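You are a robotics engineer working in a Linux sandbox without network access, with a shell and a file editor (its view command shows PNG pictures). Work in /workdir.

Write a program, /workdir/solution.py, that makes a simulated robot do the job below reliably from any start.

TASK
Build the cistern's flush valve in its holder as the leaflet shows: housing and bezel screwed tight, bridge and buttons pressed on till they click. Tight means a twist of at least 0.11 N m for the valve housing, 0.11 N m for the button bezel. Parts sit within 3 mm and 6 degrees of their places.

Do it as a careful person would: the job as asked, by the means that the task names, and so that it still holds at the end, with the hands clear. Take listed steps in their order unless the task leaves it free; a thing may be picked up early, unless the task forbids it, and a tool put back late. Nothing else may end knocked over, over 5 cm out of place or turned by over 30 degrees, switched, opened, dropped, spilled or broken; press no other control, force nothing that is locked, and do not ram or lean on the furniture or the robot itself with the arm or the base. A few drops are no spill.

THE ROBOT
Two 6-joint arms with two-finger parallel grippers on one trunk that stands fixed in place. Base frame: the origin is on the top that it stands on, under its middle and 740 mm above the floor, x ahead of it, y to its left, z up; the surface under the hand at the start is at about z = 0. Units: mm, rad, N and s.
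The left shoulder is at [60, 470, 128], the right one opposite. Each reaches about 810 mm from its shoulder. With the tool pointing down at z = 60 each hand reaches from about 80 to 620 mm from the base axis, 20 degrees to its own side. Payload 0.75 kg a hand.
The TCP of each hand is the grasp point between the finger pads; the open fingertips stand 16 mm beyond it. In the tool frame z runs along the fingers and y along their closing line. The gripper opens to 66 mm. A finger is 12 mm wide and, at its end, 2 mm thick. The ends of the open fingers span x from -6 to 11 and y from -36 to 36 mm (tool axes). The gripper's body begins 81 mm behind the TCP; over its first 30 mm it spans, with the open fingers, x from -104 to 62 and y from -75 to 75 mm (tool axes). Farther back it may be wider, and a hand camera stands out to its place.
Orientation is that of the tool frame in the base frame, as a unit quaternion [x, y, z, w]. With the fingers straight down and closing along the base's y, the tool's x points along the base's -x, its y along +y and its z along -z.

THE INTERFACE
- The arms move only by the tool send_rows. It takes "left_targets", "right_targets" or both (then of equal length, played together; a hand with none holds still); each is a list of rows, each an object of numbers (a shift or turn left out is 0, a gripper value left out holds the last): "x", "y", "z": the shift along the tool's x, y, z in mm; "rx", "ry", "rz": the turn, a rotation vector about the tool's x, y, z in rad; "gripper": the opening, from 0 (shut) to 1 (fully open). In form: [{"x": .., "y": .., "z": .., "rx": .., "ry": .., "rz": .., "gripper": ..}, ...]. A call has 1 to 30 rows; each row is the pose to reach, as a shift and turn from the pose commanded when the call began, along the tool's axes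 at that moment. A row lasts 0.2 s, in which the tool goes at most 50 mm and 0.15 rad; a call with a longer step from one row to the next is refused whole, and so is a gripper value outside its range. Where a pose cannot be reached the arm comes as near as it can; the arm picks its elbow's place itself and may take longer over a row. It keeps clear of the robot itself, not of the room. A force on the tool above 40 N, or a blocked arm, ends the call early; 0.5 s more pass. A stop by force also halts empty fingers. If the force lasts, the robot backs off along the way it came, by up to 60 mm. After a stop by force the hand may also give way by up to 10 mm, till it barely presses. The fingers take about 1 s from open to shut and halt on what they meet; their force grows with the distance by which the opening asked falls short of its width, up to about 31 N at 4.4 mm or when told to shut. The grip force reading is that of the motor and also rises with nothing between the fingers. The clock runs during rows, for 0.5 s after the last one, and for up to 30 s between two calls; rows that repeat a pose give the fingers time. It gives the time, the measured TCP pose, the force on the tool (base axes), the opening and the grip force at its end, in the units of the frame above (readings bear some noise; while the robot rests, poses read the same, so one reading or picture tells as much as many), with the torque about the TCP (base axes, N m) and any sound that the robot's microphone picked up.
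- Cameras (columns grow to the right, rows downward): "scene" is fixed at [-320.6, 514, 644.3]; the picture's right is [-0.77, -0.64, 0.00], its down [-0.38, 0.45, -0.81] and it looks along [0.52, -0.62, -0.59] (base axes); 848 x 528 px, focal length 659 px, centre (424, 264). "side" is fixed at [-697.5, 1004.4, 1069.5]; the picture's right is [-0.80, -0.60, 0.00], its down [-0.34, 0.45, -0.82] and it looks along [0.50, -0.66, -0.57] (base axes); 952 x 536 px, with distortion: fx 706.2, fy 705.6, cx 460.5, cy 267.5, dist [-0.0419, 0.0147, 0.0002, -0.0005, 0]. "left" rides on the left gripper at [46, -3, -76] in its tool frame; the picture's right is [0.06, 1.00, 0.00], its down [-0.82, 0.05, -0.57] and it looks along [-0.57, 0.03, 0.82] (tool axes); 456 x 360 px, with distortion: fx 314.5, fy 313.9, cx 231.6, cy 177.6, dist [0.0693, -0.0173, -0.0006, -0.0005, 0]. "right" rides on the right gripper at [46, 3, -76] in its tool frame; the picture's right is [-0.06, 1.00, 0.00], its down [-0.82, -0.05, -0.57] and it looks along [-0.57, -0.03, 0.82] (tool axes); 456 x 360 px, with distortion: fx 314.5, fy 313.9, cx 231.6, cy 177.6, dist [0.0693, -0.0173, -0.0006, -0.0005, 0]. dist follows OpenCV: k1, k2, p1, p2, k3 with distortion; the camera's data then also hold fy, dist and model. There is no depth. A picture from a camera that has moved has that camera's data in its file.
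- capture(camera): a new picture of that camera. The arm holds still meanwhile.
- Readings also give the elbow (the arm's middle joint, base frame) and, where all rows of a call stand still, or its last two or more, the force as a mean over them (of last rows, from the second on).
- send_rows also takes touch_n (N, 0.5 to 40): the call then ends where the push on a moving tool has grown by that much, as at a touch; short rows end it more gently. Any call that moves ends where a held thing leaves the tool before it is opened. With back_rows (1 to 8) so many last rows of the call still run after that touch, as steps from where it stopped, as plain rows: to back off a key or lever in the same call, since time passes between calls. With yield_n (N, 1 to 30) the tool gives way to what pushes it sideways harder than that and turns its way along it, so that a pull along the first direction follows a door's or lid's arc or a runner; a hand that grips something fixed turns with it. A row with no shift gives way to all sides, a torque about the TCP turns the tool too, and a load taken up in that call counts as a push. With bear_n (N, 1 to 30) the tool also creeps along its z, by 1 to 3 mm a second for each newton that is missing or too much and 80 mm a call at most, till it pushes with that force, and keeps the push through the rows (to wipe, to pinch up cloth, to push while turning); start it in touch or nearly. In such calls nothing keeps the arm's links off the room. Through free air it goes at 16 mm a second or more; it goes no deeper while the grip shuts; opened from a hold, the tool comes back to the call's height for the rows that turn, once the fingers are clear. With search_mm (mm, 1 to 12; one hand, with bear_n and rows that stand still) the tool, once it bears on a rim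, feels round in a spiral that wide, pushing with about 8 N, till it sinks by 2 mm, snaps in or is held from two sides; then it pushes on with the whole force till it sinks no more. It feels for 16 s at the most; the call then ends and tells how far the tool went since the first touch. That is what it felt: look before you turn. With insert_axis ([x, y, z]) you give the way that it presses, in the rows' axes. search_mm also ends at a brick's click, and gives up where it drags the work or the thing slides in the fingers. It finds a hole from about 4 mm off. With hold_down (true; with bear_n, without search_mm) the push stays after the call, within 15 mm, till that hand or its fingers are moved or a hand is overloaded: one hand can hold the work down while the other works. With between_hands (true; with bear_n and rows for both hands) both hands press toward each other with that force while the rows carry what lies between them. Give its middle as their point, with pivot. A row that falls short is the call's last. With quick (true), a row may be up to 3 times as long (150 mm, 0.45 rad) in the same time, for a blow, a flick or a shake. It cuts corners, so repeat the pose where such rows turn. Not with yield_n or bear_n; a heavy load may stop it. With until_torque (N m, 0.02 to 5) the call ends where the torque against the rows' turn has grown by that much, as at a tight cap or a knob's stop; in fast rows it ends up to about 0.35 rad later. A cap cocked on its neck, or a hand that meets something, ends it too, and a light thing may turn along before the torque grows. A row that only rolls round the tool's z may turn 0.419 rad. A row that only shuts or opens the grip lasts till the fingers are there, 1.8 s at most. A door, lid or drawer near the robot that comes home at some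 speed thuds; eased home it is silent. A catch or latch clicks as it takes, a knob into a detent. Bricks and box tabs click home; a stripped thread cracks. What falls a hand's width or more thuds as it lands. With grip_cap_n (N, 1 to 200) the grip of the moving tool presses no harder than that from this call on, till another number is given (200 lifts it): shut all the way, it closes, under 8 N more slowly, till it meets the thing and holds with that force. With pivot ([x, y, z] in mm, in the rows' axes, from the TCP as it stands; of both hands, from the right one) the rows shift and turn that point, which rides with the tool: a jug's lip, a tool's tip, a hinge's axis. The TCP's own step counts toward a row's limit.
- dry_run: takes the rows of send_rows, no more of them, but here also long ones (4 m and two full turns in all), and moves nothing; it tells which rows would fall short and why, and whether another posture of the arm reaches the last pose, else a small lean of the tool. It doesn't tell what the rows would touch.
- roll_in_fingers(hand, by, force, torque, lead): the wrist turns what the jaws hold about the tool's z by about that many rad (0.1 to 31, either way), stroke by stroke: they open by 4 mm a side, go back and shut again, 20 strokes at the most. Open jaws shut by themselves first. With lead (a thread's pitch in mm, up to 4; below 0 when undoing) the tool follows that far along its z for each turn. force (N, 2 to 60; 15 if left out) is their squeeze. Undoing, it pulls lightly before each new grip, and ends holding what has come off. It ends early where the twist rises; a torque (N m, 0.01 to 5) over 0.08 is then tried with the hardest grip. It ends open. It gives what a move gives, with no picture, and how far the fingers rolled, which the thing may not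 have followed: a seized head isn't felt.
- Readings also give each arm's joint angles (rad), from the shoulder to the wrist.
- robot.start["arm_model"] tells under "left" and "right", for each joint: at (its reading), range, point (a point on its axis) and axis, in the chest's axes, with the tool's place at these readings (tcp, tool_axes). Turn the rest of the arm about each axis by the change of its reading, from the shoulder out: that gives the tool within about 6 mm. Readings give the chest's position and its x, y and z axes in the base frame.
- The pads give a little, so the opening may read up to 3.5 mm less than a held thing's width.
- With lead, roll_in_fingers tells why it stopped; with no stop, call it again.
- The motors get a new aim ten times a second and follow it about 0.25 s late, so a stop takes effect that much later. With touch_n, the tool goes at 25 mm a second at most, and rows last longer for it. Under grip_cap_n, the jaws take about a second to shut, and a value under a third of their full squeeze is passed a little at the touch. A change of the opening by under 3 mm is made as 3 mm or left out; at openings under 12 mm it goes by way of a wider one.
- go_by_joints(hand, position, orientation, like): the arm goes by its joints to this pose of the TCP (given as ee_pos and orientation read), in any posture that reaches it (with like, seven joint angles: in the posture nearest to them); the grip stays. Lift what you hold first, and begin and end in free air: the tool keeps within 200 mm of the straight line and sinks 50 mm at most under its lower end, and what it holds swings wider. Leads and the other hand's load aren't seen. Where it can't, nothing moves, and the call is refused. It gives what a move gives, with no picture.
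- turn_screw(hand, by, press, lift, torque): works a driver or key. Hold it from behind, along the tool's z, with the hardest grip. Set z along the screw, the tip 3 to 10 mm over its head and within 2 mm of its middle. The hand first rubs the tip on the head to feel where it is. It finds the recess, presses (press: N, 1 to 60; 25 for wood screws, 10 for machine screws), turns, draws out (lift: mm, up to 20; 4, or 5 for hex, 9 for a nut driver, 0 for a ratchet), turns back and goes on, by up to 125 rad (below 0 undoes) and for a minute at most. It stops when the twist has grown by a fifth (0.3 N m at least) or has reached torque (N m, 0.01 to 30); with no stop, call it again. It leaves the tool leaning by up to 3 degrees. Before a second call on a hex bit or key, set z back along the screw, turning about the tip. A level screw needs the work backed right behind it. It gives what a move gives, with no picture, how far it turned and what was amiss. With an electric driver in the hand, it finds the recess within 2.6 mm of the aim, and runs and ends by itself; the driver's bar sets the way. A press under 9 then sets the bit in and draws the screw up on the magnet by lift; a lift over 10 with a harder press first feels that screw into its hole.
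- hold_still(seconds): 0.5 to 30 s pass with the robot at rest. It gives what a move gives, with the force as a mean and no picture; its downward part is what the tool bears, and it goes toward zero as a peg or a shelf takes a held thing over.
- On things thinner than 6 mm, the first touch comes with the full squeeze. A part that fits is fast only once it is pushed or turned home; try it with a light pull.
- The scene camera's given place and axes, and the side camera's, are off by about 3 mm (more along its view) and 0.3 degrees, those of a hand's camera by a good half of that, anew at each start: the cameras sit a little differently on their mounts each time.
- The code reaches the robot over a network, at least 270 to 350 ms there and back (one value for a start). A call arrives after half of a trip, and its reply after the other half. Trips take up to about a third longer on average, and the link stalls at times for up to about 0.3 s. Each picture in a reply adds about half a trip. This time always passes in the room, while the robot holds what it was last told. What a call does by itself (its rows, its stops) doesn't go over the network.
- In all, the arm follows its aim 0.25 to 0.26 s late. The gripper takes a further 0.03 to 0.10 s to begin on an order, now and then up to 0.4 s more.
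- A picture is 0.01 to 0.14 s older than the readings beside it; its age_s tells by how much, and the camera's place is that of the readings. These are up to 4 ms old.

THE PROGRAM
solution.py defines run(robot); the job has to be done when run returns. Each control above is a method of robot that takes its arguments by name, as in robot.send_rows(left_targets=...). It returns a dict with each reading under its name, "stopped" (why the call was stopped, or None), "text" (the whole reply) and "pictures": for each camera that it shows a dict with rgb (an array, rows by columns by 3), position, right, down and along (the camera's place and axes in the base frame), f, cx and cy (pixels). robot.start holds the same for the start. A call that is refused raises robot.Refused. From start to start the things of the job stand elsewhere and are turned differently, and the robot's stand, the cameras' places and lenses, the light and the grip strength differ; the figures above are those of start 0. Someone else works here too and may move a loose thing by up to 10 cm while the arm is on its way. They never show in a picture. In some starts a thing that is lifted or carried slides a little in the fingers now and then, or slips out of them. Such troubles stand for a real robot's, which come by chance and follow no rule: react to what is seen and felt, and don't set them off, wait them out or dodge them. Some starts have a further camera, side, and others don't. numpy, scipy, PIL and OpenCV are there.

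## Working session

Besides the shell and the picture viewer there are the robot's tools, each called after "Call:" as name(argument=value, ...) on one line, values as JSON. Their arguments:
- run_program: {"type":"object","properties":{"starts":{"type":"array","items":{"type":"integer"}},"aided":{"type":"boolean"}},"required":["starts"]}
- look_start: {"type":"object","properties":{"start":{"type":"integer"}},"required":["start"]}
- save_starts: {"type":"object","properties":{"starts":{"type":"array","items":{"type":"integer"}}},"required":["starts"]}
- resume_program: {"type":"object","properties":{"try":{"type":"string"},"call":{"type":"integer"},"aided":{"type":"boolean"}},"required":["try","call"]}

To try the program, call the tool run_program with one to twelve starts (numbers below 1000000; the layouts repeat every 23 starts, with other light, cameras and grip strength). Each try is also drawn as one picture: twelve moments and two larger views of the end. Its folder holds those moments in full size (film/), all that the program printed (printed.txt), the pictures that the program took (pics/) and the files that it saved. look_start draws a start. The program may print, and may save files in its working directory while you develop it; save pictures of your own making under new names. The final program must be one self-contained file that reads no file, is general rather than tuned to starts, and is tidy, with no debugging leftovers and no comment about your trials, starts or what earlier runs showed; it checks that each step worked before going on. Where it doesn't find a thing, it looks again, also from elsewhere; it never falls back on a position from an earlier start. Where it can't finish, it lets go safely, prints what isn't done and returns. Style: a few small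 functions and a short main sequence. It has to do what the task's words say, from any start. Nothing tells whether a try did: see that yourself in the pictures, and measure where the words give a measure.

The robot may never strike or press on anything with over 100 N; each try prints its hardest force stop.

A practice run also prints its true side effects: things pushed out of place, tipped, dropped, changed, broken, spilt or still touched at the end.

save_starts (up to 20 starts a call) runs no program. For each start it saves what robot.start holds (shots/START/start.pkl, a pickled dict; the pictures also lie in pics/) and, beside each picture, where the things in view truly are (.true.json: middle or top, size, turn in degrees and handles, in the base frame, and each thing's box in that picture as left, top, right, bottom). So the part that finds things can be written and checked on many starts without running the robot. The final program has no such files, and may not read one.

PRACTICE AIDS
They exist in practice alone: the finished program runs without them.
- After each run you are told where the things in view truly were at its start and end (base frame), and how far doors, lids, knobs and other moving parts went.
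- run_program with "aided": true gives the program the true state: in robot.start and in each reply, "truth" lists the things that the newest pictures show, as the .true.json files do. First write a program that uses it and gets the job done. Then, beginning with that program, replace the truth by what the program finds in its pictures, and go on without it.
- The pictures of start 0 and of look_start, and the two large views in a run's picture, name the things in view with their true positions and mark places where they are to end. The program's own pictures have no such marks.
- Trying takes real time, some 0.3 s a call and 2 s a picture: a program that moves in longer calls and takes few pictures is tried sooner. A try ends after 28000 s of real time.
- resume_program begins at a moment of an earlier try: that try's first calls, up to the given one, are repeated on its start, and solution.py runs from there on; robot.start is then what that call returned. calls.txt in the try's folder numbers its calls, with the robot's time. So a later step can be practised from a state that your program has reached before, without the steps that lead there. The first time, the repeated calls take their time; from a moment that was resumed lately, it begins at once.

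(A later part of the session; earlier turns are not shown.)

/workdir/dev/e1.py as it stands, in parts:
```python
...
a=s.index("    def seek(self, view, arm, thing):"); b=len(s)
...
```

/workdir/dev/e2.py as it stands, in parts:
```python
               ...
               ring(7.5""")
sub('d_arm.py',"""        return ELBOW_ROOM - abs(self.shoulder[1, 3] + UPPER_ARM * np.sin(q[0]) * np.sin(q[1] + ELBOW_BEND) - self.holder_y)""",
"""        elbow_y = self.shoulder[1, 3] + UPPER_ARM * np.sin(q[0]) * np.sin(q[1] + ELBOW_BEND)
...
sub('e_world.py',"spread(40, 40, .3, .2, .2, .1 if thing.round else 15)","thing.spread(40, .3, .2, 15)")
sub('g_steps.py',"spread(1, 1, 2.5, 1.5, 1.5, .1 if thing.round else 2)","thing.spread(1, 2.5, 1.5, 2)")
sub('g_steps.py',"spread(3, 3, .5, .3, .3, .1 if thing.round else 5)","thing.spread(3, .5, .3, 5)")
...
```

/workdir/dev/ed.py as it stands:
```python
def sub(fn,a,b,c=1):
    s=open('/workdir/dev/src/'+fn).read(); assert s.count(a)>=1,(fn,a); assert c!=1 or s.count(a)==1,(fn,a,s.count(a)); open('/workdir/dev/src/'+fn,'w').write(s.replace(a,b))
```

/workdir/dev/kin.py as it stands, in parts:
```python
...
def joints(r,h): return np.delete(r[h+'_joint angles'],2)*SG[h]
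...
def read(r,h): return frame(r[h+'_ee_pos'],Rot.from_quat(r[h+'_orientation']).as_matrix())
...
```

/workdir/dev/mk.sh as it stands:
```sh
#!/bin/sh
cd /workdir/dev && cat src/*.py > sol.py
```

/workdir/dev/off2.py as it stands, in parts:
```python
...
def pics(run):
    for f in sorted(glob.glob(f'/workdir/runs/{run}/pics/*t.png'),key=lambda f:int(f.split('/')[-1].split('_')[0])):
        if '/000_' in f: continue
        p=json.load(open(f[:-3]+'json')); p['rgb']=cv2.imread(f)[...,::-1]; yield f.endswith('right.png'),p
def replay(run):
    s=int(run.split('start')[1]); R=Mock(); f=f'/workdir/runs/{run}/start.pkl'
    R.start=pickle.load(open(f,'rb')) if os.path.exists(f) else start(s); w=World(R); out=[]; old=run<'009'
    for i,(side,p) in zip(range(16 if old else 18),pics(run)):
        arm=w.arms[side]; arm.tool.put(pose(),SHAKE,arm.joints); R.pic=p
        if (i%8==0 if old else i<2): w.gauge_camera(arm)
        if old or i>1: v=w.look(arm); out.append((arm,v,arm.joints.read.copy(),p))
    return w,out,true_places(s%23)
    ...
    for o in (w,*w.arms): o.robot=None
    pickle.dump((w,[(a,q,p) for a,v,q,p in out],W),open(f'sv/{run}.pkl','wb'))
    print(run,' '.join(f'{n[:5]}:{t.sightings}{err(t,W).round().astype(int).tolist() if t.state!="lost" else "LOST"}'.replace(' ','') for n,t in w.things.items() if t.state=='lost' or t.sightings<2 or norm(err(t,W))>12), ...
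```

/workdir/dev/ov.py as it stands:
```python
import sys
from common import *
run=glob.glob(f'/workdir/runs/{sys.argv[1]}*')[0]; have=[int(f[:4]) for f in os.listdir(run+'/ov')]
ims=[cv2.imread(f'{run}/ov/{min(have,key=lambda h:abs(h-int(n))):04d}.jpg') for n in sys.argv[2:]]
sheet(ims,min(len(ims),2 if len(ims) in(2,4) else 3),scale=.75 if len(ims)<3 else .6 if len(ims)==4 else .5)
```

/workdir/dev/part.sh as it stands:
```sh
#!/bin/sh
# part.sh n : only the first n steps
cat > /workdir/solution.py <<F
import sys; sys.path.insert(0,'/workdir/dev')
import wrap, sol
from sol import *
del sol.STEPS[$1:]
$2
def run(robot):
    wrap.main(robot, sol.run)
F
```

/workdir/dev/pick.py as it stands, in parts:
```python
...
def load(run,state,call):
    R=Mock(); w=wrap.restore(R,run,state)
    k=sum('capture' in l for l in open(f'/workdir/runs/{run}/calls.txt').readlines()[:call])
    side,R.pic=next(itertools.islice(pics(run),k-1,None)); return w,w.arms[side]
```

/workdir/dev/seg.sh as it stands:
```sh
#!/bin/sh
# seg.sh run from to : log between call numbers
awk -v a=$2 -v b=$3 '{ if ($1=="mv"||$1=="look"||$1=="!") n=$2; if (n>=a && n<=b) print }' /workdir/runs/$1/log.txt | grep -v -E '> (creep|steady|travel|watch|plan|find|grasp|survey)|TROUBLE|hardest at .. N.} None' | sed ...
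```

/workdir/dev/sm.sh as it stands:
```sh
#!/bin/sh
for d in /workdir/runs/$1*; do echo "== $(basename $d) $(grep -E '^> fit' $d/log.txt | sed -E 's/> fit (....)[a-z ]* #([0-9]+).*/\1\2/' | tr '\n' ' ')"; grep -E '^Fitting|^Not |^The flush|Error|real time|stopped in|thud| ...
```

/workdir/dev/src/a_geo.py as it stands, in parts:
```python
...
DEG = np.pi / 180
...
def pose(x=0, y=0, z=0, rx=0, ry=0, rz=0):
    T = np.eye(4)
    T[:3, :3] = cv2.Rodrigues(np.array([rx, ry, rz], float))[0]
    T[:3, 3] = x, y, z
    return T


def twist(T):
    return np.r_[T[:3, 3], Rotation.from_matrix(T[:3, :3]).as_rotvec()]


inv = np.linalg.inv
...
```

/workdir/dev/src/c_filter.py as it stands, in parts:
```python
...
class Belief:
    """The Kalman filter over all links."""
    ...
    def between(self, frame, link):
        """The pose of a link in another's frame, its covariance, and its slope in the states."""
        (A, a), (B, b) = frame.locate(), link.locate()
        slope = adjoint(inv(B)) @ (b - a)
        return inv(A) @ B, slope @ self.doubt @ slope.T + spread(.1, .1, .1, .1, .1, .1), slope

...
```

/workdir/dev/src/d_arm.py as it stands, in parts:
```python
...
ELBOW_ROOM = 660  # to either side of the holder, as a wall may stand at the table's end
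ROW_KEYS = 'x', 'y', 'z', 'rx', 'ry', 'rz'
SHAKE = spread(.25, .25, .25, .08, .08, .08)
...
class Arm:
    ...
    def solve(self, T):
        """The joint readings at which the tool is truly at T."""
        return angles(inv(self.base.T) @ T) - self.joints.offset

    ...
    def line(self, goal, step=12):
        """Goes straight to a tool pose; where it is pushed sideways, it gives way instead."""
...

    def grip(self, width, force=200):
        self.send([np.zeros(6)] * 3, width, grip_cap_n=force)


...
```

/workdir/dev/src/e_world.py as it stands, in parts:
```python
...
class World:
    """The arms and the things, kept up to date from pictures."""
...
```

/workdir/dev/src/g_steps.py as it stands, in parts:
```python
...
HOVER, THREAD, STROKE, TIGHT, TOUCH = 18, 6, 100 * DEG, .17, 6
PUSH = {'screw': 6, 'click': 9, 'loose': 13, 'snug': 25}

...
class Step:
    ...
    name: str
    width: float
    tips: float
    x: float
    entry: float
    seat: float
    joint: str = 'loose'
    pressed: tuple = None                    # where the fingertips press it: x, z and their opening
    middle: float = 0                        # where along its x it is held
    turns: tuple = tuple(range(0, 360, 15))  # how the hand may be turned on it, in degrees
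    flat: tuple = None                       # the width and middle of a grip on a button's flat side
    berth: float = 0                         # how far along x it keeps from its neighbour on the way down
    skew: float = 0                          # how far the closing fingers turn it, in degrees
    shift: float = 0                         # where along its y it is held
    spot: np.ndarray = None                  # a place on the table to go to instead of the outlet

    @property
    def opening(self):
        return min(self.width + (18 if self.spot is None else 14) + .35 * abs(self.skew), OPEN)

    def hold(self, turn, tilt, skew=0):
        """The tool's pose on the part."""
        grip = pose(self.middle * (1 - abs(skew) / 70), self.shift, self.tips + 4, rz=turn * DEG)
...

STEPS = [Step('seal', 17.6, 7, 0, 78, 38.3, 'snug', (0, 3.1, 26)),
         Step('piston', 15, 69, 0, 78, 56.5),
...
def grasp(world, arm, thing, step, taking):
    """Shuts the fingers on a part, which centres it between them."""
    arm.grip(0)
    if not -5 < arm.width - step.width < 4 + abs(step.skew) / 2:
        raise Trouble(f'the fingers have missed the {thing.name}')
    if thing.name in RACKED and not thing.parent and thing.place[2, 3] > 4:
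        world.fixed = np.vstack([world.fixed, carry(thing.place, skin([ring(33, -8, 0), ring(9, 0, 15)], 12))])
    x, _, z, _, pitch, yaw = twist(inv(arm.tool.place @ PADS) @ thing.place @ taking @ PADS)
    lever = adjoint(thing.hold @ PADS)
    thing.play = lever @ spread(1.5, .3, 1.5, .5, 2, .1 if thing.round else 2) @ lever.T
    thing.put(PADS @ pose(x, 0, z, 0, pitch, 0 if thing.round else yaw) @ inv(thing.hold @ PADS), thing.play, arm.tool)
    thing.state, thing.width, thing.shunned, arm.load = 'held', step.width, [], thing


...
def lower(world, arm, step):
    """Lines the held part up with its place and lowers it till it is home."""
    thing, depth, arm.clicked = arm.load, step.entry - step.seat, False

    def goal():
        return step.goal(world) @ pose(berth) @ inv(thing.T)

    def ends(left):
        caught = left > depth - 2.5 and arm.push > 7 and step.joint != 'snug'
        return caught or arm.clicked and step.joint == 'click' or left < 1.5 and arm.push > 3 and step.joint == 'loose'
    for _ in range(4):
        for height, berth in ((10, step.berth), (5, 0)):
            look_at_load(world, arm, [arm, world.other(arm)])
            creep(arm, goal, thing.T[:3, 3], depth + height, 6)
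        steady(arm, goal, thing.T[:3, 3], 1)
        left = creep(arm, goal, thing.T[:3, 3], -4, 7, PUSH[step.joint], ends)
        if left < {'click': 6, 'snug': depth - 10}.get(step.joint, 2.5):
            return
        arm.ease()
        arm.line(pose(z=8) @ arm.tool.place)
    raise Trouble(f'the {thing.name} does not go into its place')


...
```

View /workdir/dev/m.png

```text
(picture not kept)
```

```bash
cd /workdir/dev; cp final_036.py ../solution.py; for d in ../runs/02[789]* ../runs/03[347]*; do echo -n "$(basename $d | sed 's/.*start//'):"; awk '/> lower seal/{p=1} /> let_go seal/{p=0} p&&$1=="look"&&n++<2{printf "%s ",$6} p&&$1=="mv"&&!w{w=$NF} END{printf "w%s | ",w}' $d/log.txt; done; echo; for n in piston housing tube float collar bridge 'first rod' bezel 'small button' 'large button'; do echo -n "$n: "; for d in ../runs/03[34]*; do awk -v n="> lower $n" 'index($0,n){p=1} p&&$1=="mv"{printf "%s ",$NF; exit}' $d/log.txt; done; echo; done
```

```text
1:0.60/0.7/0 0.64/0.7/1 w16.0 | 2:0.62/0.7/1 0.66/0.7/0 w15.9 | 3:0.55/0.7/0 0.68/0.7/1 w16.5 | 8:0.62/0.7/0 0.68/0.7/0 w16.0 | 46:0.65/0.7/0 0.64/0.7/0 w16.4 | 51:0.64/0.7/0 0.60/0.7/1 w16.6 | 52:0.66/0.7/0 0.72/0.7/0 w16.7 | 53:0.60/0.7/0 0.63/0.7/2 w16.4 | 54:0.62/0.7/0 0.74/0.7/0 w16.0 | 56:0.60/0.7/0 0.71/0.7/0 w16.6 | 58:0.61/0.7/0 0.65/0.7/1 w16.8 | 59:0.66/0.7/1 0.65/0.7/0 w15.9 | 60:0.42/0.7/1 0.28/0.7/0 w15.8 | 65:0.60/0.7/0 0.64/0.7/0 w16.4 | 66:0.60/0.7/0 0.59/0.7/2 w15.8 | 67:0.62/0.7/0 0.73/0.7/0 w16.0 | 73:0.60/0.7/0 0.65/0.7/0 w15.9 | 77:0.57/0.7/0 0.74/0.7/1 w16.0 | 79:0.58/0.7/0 0.65/0.7/1 w16.8 | 81:0.56/0.7/0 0.61/0.7/2 w16.2 | 84:0.62/0.7/0 0.72/0.7/0 w16.3 | 86:0.34/0.7/1 0.26/0.7/0 w15.4 | 102:0.60/0.7/0 0.68/0.7/0 w16.5 | 105:0.62/0.7/0 0.60/0.7/1 w15.8 | 106:0.37/0.7/1 0.29/0.7/0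 w15.6 | 111:0.62/0.7/0 0.66/0.7/0 w16.4 | 112:0.60/0.7/0 0.71/0.7/0 w16.7 | 113:0.65/0.7/0 0.67/0.7/0 w15.7 | 92:0.66/0.7/0 0.69/0.7/1 w16.2 | 94:0.64/0.7/0 0.59/0.7/1 w16.0 | 122:0.61 0.68 w15.9 | 124:0.63 0.67 w16.7 | 126:0.64 0.73 w16.1 | 130:0.65 0.68 w16.6 | 131:0.64 0.54 w16.8 | 133:0.64 0.60 w15.8 | 135:0.63 0.51 w16.0 | 137:0.65 0.70 w16.3 | 162:0.32 0.38 w14.5 | 
piston: 14.4 14.6 14.4 14.6 14.5 14.3 14.5 14.6 14.5 14.6 14.5 14.6 14.5 14.5 14.5 14.4 
housing: 56.8 56.6 56.4 55.8 56.5 56.7 56.9 56.0 56.8 56.7 56.8 55.9 56.8 56.1 56.5 55.9 
tube: 23.4 23.8 24.0 23.9 23.8 23.8 23.8 23.8 23.8 23.9 23.7 24.0 23.8 23.8 23.9 
float: 30.8 29.9 28.8 28.8 29.5 28.7 28.8 28.6 30.7 29.0 30.6 30.7 30.2 28.7 30.8 
collar: 17.7 18.9 18.7 17.7 17.6 17.8 18.1 18.8 18.3 17.6 17.7 18.7 18.8 17.5 18.6 
bridge: 48.5 48.2 48.2 48.7 48.6 49.0 48.6 49.0 49.0 48.6 48.5 48.5 49.0 48.5 49.0 
first rod: 11.6 11.5 11.5 11.5 11.6 11.5 11.5 11.5 11.6 11.5 11.5 11.5 11.6 11.6 11.6 
bezel: 52.6 52.2 52.8 52.1 52.9 52.8 52.2 53.2 53.1 52.4 52.9 52.3 52.2 52.8 53.0 
small button: 39.9 39.8 39.8 40.0 39.9 39.9 39.8 16.2 16.2 40.0 39.8 15.8 40.0 39.9 39.9 
large button: 40.5 40.3 40.3 40.3 40.3 40.2 39.4 40.3 40.3 40.3 40.2 40.3 40.3 40.3 40.3 
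```

```bash
cd /workdir/dev; cat > e4.py <<'E'
from ed import sub
sub('g_steps.py',"'snug': 25}","'snug': 30}")
sub('g_steps.py',"""    middle: float = 0                        # where along its x it is held
""","""    middle: float = 0                        # where along its x it is held
""")
sub('g_steps.py',"""    spot: np.ndarray = None ""","""    squeeze: float = FULL_GRIP               # the most that the fingers may squeeze it with
    spot: np.ndarray = None """)
sub('g_steps.py',"'snug', (0, 3.1, 26)),","'snug', (0, 3.1, 26), squeeze=12),")
sub('g_steps.py',"    arm.grip(0)\n","    arm.grip(0, step.squeeze)\n")
sub('d_arm.py',"force=200","force=FULL_GRIP")
sub('d_arm.py',"ROW_KEYS = ","FULL_GRIP = 200\nROW_KEYS = ")
sub('g_steps.py',"""        caught = left > depth - 2.5 and arm.push > 7 and step.joint != 'snug'
""","""        if step.joint == 'snug':
            return left < 4 and arm.push > 23
        caught = left > depth - 2.5 and arm.push > 7
""")
sub('g_steps.py',"'snug': depth - 10}","'snug': depth - 8}")
sub('g_steps.py',"""        arm.line(pose(z=8) @ arm.tool.place)
""","""        arm.line(pose(z=2 if step.joint == 'snug' else 8) @ arm.tool.place)  # a snug part would lift the outlet
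""")
E
python e4.py; sh mk.sh; sh part.sh 1
```

```text
(no output)
```

Call:
run_program(starts=[162,60,86,106,124,122], aided=true)

```text
start 162: the program ran to its end; ended at 190 s after 97 calls; force stops 0; side effects: none; picture: runs/038_start162/film.png
truly, at the start (base frame, mm): rubber seal middle [233.0, 150.0, 9.0], turned -77.0 degrees; valve piston middle [30.0, 156.0, 44.0], turned -74.0 degrees; overflow tube middle [170.0, -242.0, 63.0], turned -90.0 degrees; float middle [130.0, 194.0, 18.0], turned -121.0 degrees; stop collar middle [147.0, 324.0, 7.0], turned -56.0 degrees; push rod middle [170.0, -152.0, 30.0], turned -90.0 degrees; push rod middle [170.0, -192.0, 30.0], turned -90.0 degrees; valve housing middle [17.0, 285.0, 55.0], turned -76.0 degrees; valve bridge middle [36.0, -161.0, 17.0], turned -72.0 degrees; button bezel middle [134.0, -332.0, 22.0], turned -101.0 degrees; large flush button middle [-20.0, -277.0, 11.0], turned -113.0 degrees; small flush button middle [90.0, -267.0, 11.0], turned -69.0 degrees; leaflet middle [393.0, -124.0, 133.0], turned -102.0 degrees; valve outlet middle [130.0, -5.0, 81.0], turned -90.0 degrees
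truly, at the end (base frame, mm): rubber seal middle [129.0, 2.0, 47.0], turned -101.0 degrees; valve piston middle [30.0, 156.0, 44.0], turned -74.0 degrees; overflow tube middle [170.0, -242.0, 63.0], turned -90.0 degrees; float middle [130.0, 194.0, 18.0], turned -121.0 degrees; stop collar middle [147.0, 324.0, 7.0], turned -56.0 degrees; push rod middle [170.0, -152.0, 30.0], turned -90.0 degrees; push rod middle [170.0, -192.0, 30.0], turned -90.0 degrees; valve housing middle [17.0, 285.0, 55.0], turned -76.0 degrees; valve bridge middle [36.0, -161.0, 17.0], turned -72.0 degrees; button bezel middle [134.0, -332.0, 22.0], turned -101.0 degrees; large flush button middle [-20.0, -277.0, 11.0], turned -113.0 degrees; small flush button middle [90.0, -267.0, 11.0], turned -69.0 degrees; leaflet middle [393.0, -124.0, 133.0], turned -102.0 degrees; valve outlet middle [129.0, -4.0, 81.0], turned -90.0 degrees

start 60: the program ran to its end; ended at 181 s after 96 calls; force stops 0; side effects: none; picture: runs/038_start60/film.png
truly, at the start (base frame, mm): rubber seal middle [143.0, 101.0, 9.0], turned -66.0 degrees; valve piston middle [-13.0, 90.0, 44.0], turned -65.0 degrees; overflow tube middle [170.0, -292.0, 63.0], turned -90.0 degrees; float middle [227.0, 128.0, 18.0], turned -101.0 degrees; stop collar middle [242.0, 269.0, 7.0], turned -81.0 degrees; push rod middle [170.0, -202.0, 30.0], turned -90.0 degrees; push rod middle [170.0, -242.0, 30.0], turned -90.0 degrees; valve housing middle [75.0, 198.0, 55.0], turned -119.0 degrees; valve bridge middle [28.0, -175.0, 17.0], turned -97.0 degrees; button bezel middle [229.0, -371.0, 22.0], turned -66.0 degrees; large flush button middle [-15.0, -286.0, 11.0], turned -106.0 degrees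; small flush button middle [78.0, -309.0, 11.0], turned -91.0 degrees
truly, at the end (base frame, mm): rubber seal middle [129.0, -51.0, 47.0], turned -80.0 degrees; valve piston middle [-13.0, 90.0, 44.0], turned -65.0 degrees; overflow tube middle [170.0, -292.0, 63.0], turned -90.0 degrees; float middle [227.0, 128.0, 18.0], turned -101.0 degrees; stop collar middle [242.0, 269.0, 7.0], turned -81.0 degrees; push rod middle [170.0, -202.0, 30.0], turned -90.0 degrees; push rod middle [170.0, -242.0, 30.0], turned -90.0 degrees; valve housing middle [75.0, 198.0, 55.0], turned -119.0 degrees; valve bridge middle [28.0, -175.0, 17.0], turned -97.0 degrees; button bezel middle [229.0, -371.0, 22.0], turned -66.0 degrees; large flush button middle [-15.0, -286.0, 11.0], turned -106.0 degrees; small flush button middle [78.0, -309.0, 11.0], turned -91.0 degrees; valve outlet middle [129.0, -56.0, 81.0], turned -90.0 degrees

start 86: the program ran to its end; ended at 152 s after 76 calls; force stops 0; side effects: none; picture: runs/038_start86/film.png
truly, at the start (base frame, mm): rubber seal middle [142.0, 172.0, 9.0], turned -80.0 degrees; valve piston middle [64.0, 118.0, 44.0], turned -67.0 degrees; overflow tube middle [170.0, -242.0, 63.0], turned -90.0 degrees; float middle [52.0, 276.0, 18.0], turned -55.0 degrees; stop collar middle [180.0, 297.0, 7.0], turned -62.0 degrees; push rod middle [170.0, -152.0, 30.0], turned -90.0 degrees; push rod middle [170.0, -192.0, 30.0], turned -90.0 degrees; valve housing middle [-27.0, 268.0, 55.0], turned -62.0 degrees; valve bridge middle [-15.0, -172.0, 17.0], turned -74.0 degrees; button bezel middle [238.0, -367.0, 22.0], turned -89.0 degrees; large flush button middle [-41.0, -275.0, 11.0], turned -80.0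 degrees; small flush button middle [82.0, -333.0, 11.0], turned -117.0 degrees; leaflet middle [444.0, 90.0, 133.0], turned -89.0 degrees; valve outlet middle [130.0, -5.0, 81.0], turned -90.0 degrees
truly, at the end (base frame, mm): rubber seal middle [128.0, 0.0, 47.0], turned -68.0 degrees; valve piston middle [64.0, 118.0, 44.0], turned -67.0 degrees; overflow tube middle [170.0, -242.0, 63.0], turned -90.0 degrees; float middle [52.0, 276.0, 18.0], turned -55.0 degrees; stop collar middle [180.0, 297.0, 7.0], turned -62.0 degrees; push rod middle [170.0, -152.0, 30.0], turned -90.0 degrees; push rod middle [170.0, -192.0, 30.0], turned -90.0 degrees; valve housing middle [-27.0, 268.0, 55.0], turned -62.0 degrees; valve bridge middle [-15.0, -172.0, 17.0], turned -74.0 degrees; button bezel middle [238.0, -367.0, 22.0], turned -89.0 degrees; large flush button middle [-41.0, -275.0, 11.0], turned -80.0 degrees; small flush button middle [82.0, -333.0, 11.0], turned -117.0 degrees; leaflet middle [444.0, 90.0, 133.0], turned -89.0 degrees; valve outlet middle [128.0, -6.0, 81.0], turned -91.0 degrees

start 106: the program ran to its end; ended at 157 s after 81 calls; force stops 0; side effects: none; picture: runs/038_start106/film.png
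truly, at the start (base frame, mm): rubber seal middle [143.0, 101.0, 9.0], turned -66.0 degrees; valve piston middle [-13.0, 90.0, 44.0], turned -65.0 degrees; overflow tube middle [170.0, -292.0, 63.0], turned -90.0 degrees; float middle [227.0, 128.0, 18.0], turned -101.0 degrees; stop collar middle [242.0, 269.0, 7.0], turned -81.0 degrees; push rod middle [170.0, -202.0, 30.0], turned -90.0 degrees; push rod middle [170.0, -242.0, 30.0], turned -90.0 degrees; valve housing middle [75.0, 198.0, 55.0], turned -119.0 degrees; valve bridge middle [28.0, -175.0, 17.0], turned -97.0 degrees; button bezel middle [229.0, -371.0, 22.0], turned -66.0 degrees; large flush button middle [-15.0, -286.0, 11.0], turned -106.0 degrees; small flush button middle [78.0, -309.0, 11.0], turned -91.0 degrees
truly, at the end (base frame, mm): rubber seal middle [129.0, -50.0, 47.0], turned -69.0 degrees; valve piston middle [-13.0, 90.0, 44.0], turned -65.0 degrees; overflow tube middle [170.0, -292.0, 63.0], turned -90.0 degrees; float middle [227.0, 128.0, 18.0], turned -101.0 degrees; stop collar middle [242.0, 269.0, 7.0], turned -81.0 degrees; push rod middle [170.0, -202.0, 30.0], turned -90.0 degrees; push rod middle [170.0, -242.0, 30.0], turned -90.0 degrees; valve housing middle [75.0, 198.0, 55.0], turned -119.0 degrees; valve bridge middle [28.0, -175.0, 17.0], turned -97.0 degrees; button bezel middle [229.0, -371.0, 22.0], turned -66.0 degrees; large flush button middle [-15.0, -286.0, 11.0], turned -106.0 degrees; small flush button middle [78.0, -309.0, 11.0], turned -91.0 degrees; valve outlet middle [129.0, -56.0, 81.0], turned -91.0 degrees

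start 124: the program ran to its end; ended at 145 s after 76 calls; force stops 0; side effects: none; picture: runs/038_start124/film.png
truly, at the start (base frame, mm): rubber seal middle [209.0, 119.0, 9.0], turned -118.0 degrees; valve piston middle [-28.0, 95.0, 44.0], turned -115.0 degrees; overflow tube middle [170.0, -242.0, 63.0], turned -90.0 degrees; float middle [221.0, 240.0, 18.0], turned -122.0 degrees; stop collar middle [233.0, 363.0, 7.0], turned -53.0 degrees; push rod middle [170.0, -152.0, 30.0], turned -90.0 degrees; push rod middle [170.0, -192.0, 30.0], turned -90.0 degrees; valve housing middle [14.0, 264.0, 55.0], turned -87.0 degrees; valve bridge middle [24.0, -170.0, 17.0], turned -59.0 degrees; button bezel middle [190.0, -349.0, 22.0], turned -79.0 degrees; large flush button middle [-10.0, -285.0, 11.0], turned -110.0 degrees; small flush button middle [81.0, -329.0, 11.0], turned -105.0 degrees; leaflet middle [395.0, -58.0, 133.0], turned -101.0 degrees; valve outlet middle [130.0, -6.0, 81.0], turned -90.0 degrees
truly, at the end (base frame, mm): rubber seal middle [130.0, 2.0, 47.0], turned -101.0 degrees; valve piston middle [-28.0, 95.0, 44.0], turned -115.0 degrees; overflow tube middle [170.0, -242.0, 63.0], turned -90.0 degrees; float middle [221.0, 240.0, 18.0], turned -122.0 degrees; stop collar middle [233.0, 363.0, 7.0], turned -53.0 degrees; push rod middle [170.0, -152.0, 30.0], turned -90.0 degrees; push rod middle [170.0, -192.0, 30.0], turned -90.0 degrees; valve housing middle [14.0, 264.0, 55.0], turned -87.0 degrees; valve bridge middle [24.0, -170.0, 17.0], turned -59.0 degrees; button bezel middle [190.0, -349.0, 22.0], turned -79.0 degrees; large flush button middle [-10.0, -285.0, 11.0], turned -110.0 degrees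; small flush button middle [81.0, -329.0, 11.0], turned -105.0 degrees; leaflet middle [395.0, -58.0, 133.0], turned -101.0 degrees; valve outlet middle [130.0, -4.0, 81.0], turned -90.0 degrees

start 122: the program ran to its end; ended at 557 s after 279 calls; force stops 0; side effects: none; picture: runs/038_start122/film.png
truly, at the start (base frame, mm): rubber seal middle [61.0, 111.0, 9.0], turned -87.0 degrees; valve piston middle [26.0, 204.0, 44.0], turned -63.0 degrees; overflow tube middle [170.0, -242.0, 63.0], turned -90.0 degrees; float middle [165.0, 188.0, 18.0], turned -124.0 degrees; stop collar middle [239.0, 278.0, 7.0], turned -109.0 degrees; push rod middle [170.0, -152.0, 30.0], turned -90.0 degrees; push rod middle [170.0, -192.0, 30.0], turned -90.0 degrees; valve housing middle [29.0, 318.0, 55.0], turned -60.0 degrees; valve bridge middle [-17.0, -131.0, 17.0], turned -84.0 degrees; button bezel middle [282.0, -285.0, 22.0], turned -98.0 degrees; large flush button middle [71.0, -307.0, 11.0], turned -49.0 degrees; small flush button middle [180.0, -378.0, 11.0], turned -87.0 degrees; leaflet middle [380.0, 4.0, 133.0], turned -102.0 degrees; valve outlet middle [130.0, -6.0, 81.0], turned -90.0 degrees
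truly, at the end (base frame, mm): rubber seal middle [61.0, 111.0, 9.0], turned -87.0 degrees; valve piston middle [26.0, 204.0, 44.0], turned -63.0 degrees; overflow tube middle [170.0, -242.0, 63.0], turned -90.0 degrees; float middle [165.0, 188.0, 18.0], turned -124.0 degrees; stop collar middle [239.0, 278.0, 7.0], turned -109.0 degrees; push rod middle [170.0, -152.0, 30.0], turned -90.0 degrees; push rod middle [170.0, -192.0, 30.0], turned -90.0 degrees; valve housing middle [29.0, 318.0, 55.0], turned -60.0 degrees; valve bridge middle [-17.0, -131.0, 17.0], turned -84.0 degrees; button bezel middle [282.0, -285.0, 22.0], turned -98.0 degrees; large flush button middle [71.0, -307.0, 11.0], turned -49.0 degrees; small flush button middle [180.0, -378.0, 11.0], turned -87.0 degrees; valve outlet middle [130.0, -6.0, 81.0], turned -90.0 degrees; leaflet middle [380.0, 4.0, 133.0], turned -102.0 degrees
```

```bash
cd /workdir/dev; cp final_036.py ../solution.py; sh sm.sh 038; sh seg.sh 038_start122 1 110 | grep -E 'seal|Fitt' | grep -v '^..[lr] \|>.*#' | head -30; for d in ../runs/038*; do echo -n "$(basename $d): "; awk '/> lower seal/{p=1} /> let_go seal/{p=0} p&&$1=="look"{printf "%s ",$6} p&&$1=="mv"&&!w{w=$NF} END{printf "w%s | ",w}' $d/log.txt;  awk '/> lower seal/{p=1} /> let_go seal/{p=0} p&&$1=="mv"' $d/log.txt | sed -E 's/.*part\[([^ ]+) ([^ ]+) ([0-9]+)[^]]*\] F \[([^ ]+) ([^ ]+) ([^]]+)\].*/\3:\6/' | tr '\n' ' '; grep -c '> press' $d/log.txt; done; python ov.py 038_start122 10 12 39 48
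```

```text
== 038_start106 seal36 
 1 The flush valve is built.
 1 real time 218 cpu 38
== 038_start122 seal36 seal76 seal116 seal156 seal197 seal237 
 6 Fitting the seal: the outlet is not to be seen.
 1 Not done: seal.
 1 real time 657 cpu 168
== 038_start124 seal36 
 1 The flush valve is built.
 1 real time 209 cpu 35
== 038_start162 seal36 seal47 
 1 Fitting the seal: the seal is not where it was.
 1 The flush valve is built.
 1 real time 248 cpu 35
== 038_start60 seal36 
 1 The flush valve is built.
 1 real time 278 cpu 34
== 038_start86 seal36 
 1 The flush valve is built.
 1 real time 223 cpu 39
 L6 l holder->loose outlet->loose seal->loose piston->loose float->loose
 L22 r | low outle:0.19 seal:0.16 tube->loose large button->loose small button->loose
 L24 r | low outle:0.19 seal:0.23 bridge->loose
 L26 r | low outle:0.19 seal:0.21 
Fitting the seal: the outlet is not to be seen.
Fitting the seal: the outlet is not to be seen.
038_start106: 0.37 0.25 0.40 0.27 w16.1 | 89:-1 85:0 84:-1 81:-2 80:-2 80:-2 80:-5 82:-2 81:-5 73:-1 70:4 67:8 61:9 54:9 49:9 42:8 36:10 34:15 0
038_start122: w | 0
038_start124: 0.64 0.66 0.65 0.65 w17.3 | 87:1 82:1 76:2 73:5 69:9 65:11 62:14 53:12 47:13 38:12 35:15 35:24 0
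038_start162: 0.59 0.61 0.60 0.64 w17.4 | 88:1 82:1 82:2 81:-2 81:-5 81:-9 75:5 73:6 70:10 67:14 60:14 54:16 47:15 41:16 35:24 0
038_start60: 0.51 0.56 0.52 0.64 w16.6 | 87:-2 86:0 82:-4 77:-0 74:5 74:10 68:7 66:13 60:14 55:14 48:14 42:16 35:16 1
038_start86: 0.35 0.26 0.34 0.26 w15.9 | 88:1 82:2 82:1 74:1 68:7 66:9 61:10 54:11 48:9 42:11 36:12 32:19 0
```

View /workdir/dev/m.png

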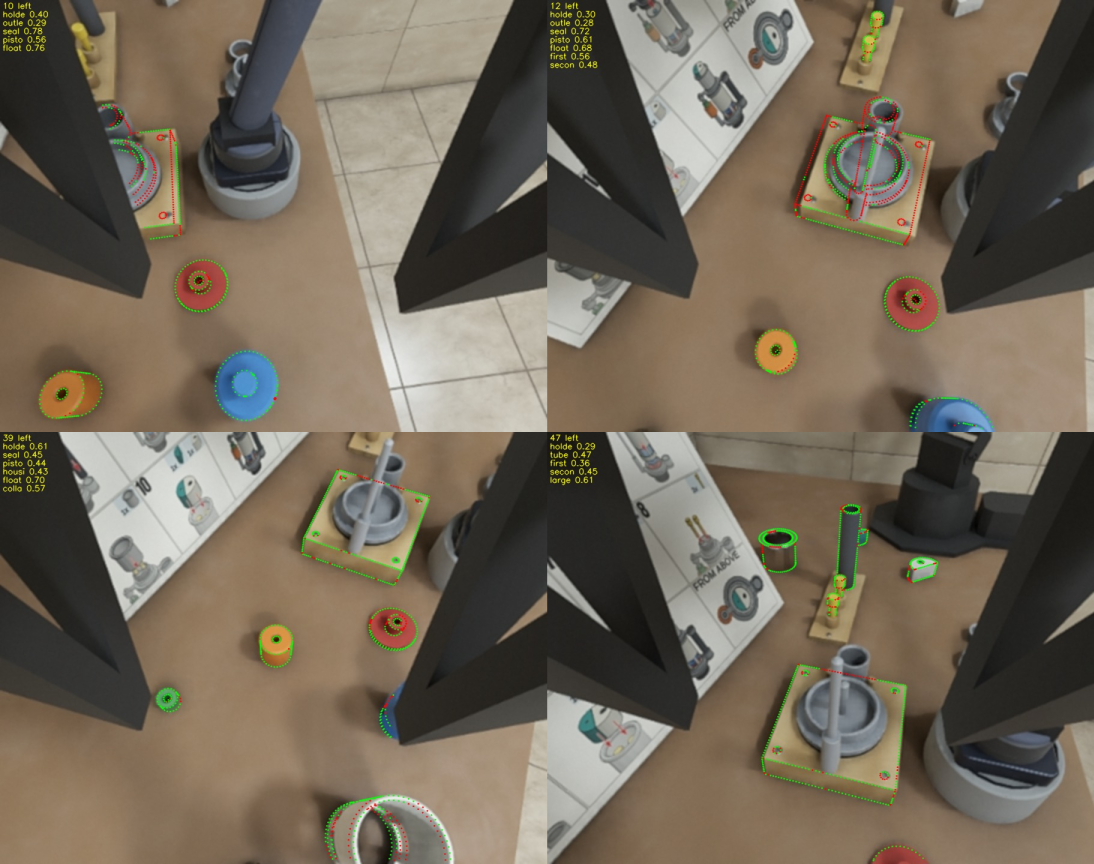

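```bash
cd /workdir/dev; cat > keep.py <<'E'
"""keeps the survey pictures of runs under dev/kp"""
import sys,shutil,glob,os
for d in [d for a in sys.argv[1:] for d in glob.glob(f'/workdir/runs/{a}*')]:
    out='/workdir/dev/kp/'+os.path.basename(d); os.makedirs(out,exist_ok=True)
    fs=[f for f in sorted(glob.glob(d+'/pics/*t.png'),key=lambda f:int(f.split('/')[-1].split('_')[0])) if '/000_' not in f][:34]
    for f in fs: shutil.copy(f,out); shutil.copy(f[:-3]+'json',out)
E
python keep.py 037 038; python - <<'E'
s=open('off2.py').read()
s=s.replace("""    for f in sorted(glob.glob(f'/workdir/runs/{run}/pics/*t.png'),""","""    if os.path.exists(f'sv/{run}.pkl') and run<'030':
        L=[(a.side=='right',p) for a,q,p in pickle.load(open(f'sv/{run}.pkl','rb'))[1]]
        yield from ([] if run<'009' else [L[7],L[15]])+L; return
    for f in sorted(glob.glob(f'/workdir/runs/{run}/pics/*t.png') or glob.glob(f'kp/{run}/*t.png'),""")
s=s.replace("""    pickle.dump((w,[(a,q,p) for a,v,q,p in out],W),open(f'sv/{run}.pkl','wb'))\n""","")
open('off2.py','w').write(s)
E
cat > t15.py <<'E'
"""innovations during a survey"""
import sys
from off2 import *
up0=Belief.update; look0=World.look; L=[]
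def update(b,frame,link,fitted,information):
    expected,doubt,_=b.between(frame,link); c=twist(inv(expected)@fitted)
    L.append((getattr(link,'name','cam'),np.sqrt(c@np.linalg.solve(doubt,c)))); up0(b,frame,link,fitted,information)
Belief.update=update
def look(w,arm):
    v=look0(w,arm); d=dict(L); L.clear()
    print(arm.side[0],(arm.joints.offset/DEG).round(1),' '.join(f"{n[:4]}{t.score:.2f}"+(f"/{d[n]:.0f}" if n in d else '/x') for n,t in w.things.items() if t.score is not None),*(['cam',round(d['cam'],1),twist(inv(arm.mount)@arm.camera.T)[:3].round(1)] if 'cam' in d else [])); return v
World.look=look
for run in sys.argv[1:]: print(run); replay(run)
E
export OMP_NUM_THREADS=1; python t15.py 038_start122 > o1.txt & python t15.py 038_start162 > o2.txt; wait; cat o1.txt o2.txt; sh seg.sh 038_start162 36 50 | grep L; python ov.py 038_start86 52 53
```

```text
038_start122
l [ 0.  -0.1 -0.1 -1.6 -1.9 -1.9] hold0.59/3 outl0.41/1 seal0.64/0 pist0.51/2 floa0.66/1 cam 0.7 [ 0.5  1.4 -0.3]
l [ 0.3 -1.  -0.1 -3.7 -1.5 -1.4] hold0.58/1 outl0.52/3 seal0.70/3 pist0.62/3 hous0.69/2
l [ 0.3 -1.  -0.2 -3.7 -1.5 -1.5] hold0.40/1 outl0.29/x seal0.78/0 pist0.56/0 floa0.76/0
l [ 0.3 -0.9 -0.1 -3.5 -1.5 -0.7] hold0.30/x outl0.28/x seal0.72/3 pist0.61/2 floa0.68/1 firs0.56/0 seco0.48/0
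l [ 0.2 -0.9 -0.1 -3.4 -1.5 -1.1] hold0.37/3 outl0.19/x firs0.14/x seco0.07/x
l [ 0.2 -0.8 -0.1 -3.2 -1.4 -0.9] outl0.19/x seal0.76/2 floa0.72/2 coll0.78/0
l [ 0.2 -0.8 -0.1 -3.2 -1.4 -0.9] outl0.19/x
l [ 0.2 -0.8 -0.1 -3.5 -1.3 -0.6] outl0.19/x pist0.72/4 floa0.75/1 coll0.70/1
r [-0.2  0.  -0.1  0.9  0.5 -0.5] hold0.69/2 outl0.19/x seal0.16/x tube0.69/2 firs0.54/0 seco0.47/0 larg0.84/0 smal0.79/1
r [-0.1 -0.2 -0.1  1.   0.9 -0.4] hold0.65/1 outl0.19/x seal0.23/x tube0.73/0 brid0.60/1 larg0.76/0
r [ 0.  -0.4 -0.1  1.   1.  -0.9] hold0.69/1 outl0.19/x seal0.21/x pist0.67/5 floa0.66/3 brid0.64/1 firs0.65/0 seco0.61/0
r [ 0.1 -0.2 -0.1  1.   0.9 -0.6] hold0.72/1 outl0.19/x seal0.64/3 pist0.70/1 tube0.62/2 floa0.68/1 brid0.62/2 firs0.56/0 seco0.66/1
r [ 0.1 -0.2 -0.2  1.   1.  -0.6] hold0.72/1 outl0.19/x seal0.68/2 pist0.68/1 floa0.61/1 coll0.27/x
r [ 0.1 -0.2 -0.2  1.   1.  -0.6] outl0.19/x tube0.81/1 firs0.45/0 seco0.55/0 beze0.68/1
r [ 0.1 -0.4 -0.2  1.   1.1 -0.6] outl0.19/x tube0.90/1 beze0.69/1 smal0.63/1
r [ 0.1 -0.3 -0.3  1.   1.1 -0.6] outl0.19/x tube0.80/0 beze0.69/1 larg0.75/1 smal0.78/0
038_start162
l [-0.  -0.  -0.   2.5 -0.6 -0.4] hold0.62/1 outl0.51/4 seal0.74/0 floa0.76/0 coll0.77/0 cam 1.2 [-1.7 -0.7 -0.8]
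l [-0.1  0.3  0.   3.  -1.4 -2.5] hold0.60/3 outl0.55/1 pist0.68/1 hous0.67/2 floa0.81/1 coll0.72/1
l [-0.3  0.4 -0.   3.  -1.4 -3.2] hold0.68/2 outl0.60/1 seal0.71/1 pist0.76/2 floa0.84/0 brid0.48/0 firs0.56/0
l [-0.5  0.4 -0.   3.2 -1.3 -3.4] hold0.68/2 outl0.56/2 seal0.81/1 pist0.72/1 floa0.51/1 brid0.53/1 firs0.48/0 seco0.55/0
l [-0.6  0.3 -0.   3.2 -1.3 -3.5] hold0.70/1 outl0.58/2 brid0.51/0 firs0.47/0 seco0.58/0
l [-0.6  0.3 -0.   3.3 -1.2 -3.4] seal0.75/1 floa0.69/1
l [-0.6  0.3 -0.   3.4 -1.3 -3.4] coll0.60/1
l [-0.6  0.1 -0.   3.4 -1.3 -3.5] seal0.74/0 pist0.64/2 coll0.73/0
r [-0.1  0.1 -0.   2.6  0.7  0.1] hold0.71/1 outl0.61/1 tube0.71/0 brid0.61/1 firs0.50/1 seco0.52/1 beze0.60/1 larg0.71/1 smal0.67/0
r [-0.2 -0.2  0.   2.3  1.  -0.2] hold0.68/1 outl0.60/1 brid0.59/1 beze0.71/2 larg0.73/1 smal0.64/1
r [-0.3 -0.2 -0.   2.4  1.  -0.2] hold0.68/1 outl0.64/1 pist0.69/1 floa0.69/0 brid0.64/0 firs0.58/1 seco0.52/1
r [-0.3 -0.2  0.   2.4  0.9 -0.3] hold0.77/0 outl0.63/1 seal0.73/1 pist0.68/1 tube0.63/1 floa0.61/0 brid0.59/1 firs0.54/0 seco0.67/0
r [-0.3 -0.2 -0.   2.4  0.9 -0.3] hold0.76/0 outl0.63/0 seal0.70/1 pist0.68/1 hous0.51/1 floa0.63/0
r [-0.3 -0.2 -0.   2.4  1.  -0.3] tube0.77/0 firs0.51/1 seco0.52/0
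r [-0.3 -0.2 -0.   2.4  0.9 -0.3] tube0.89/1 beze0.64/1
r [-0.3 -0.2 -0.   2.4  0.9 -0.3] tube0.79/0 brid0.68/0 beze0.66/1 smal0.68/1
 L36 r 
 L39 l seal->lost
 L50 l seal loose 0.77 [-202.8 61.0 0.2 0.0 0.0 89.9] true[-202 61] z[0 18] tilt 0 yaw 17 seal->loose
```

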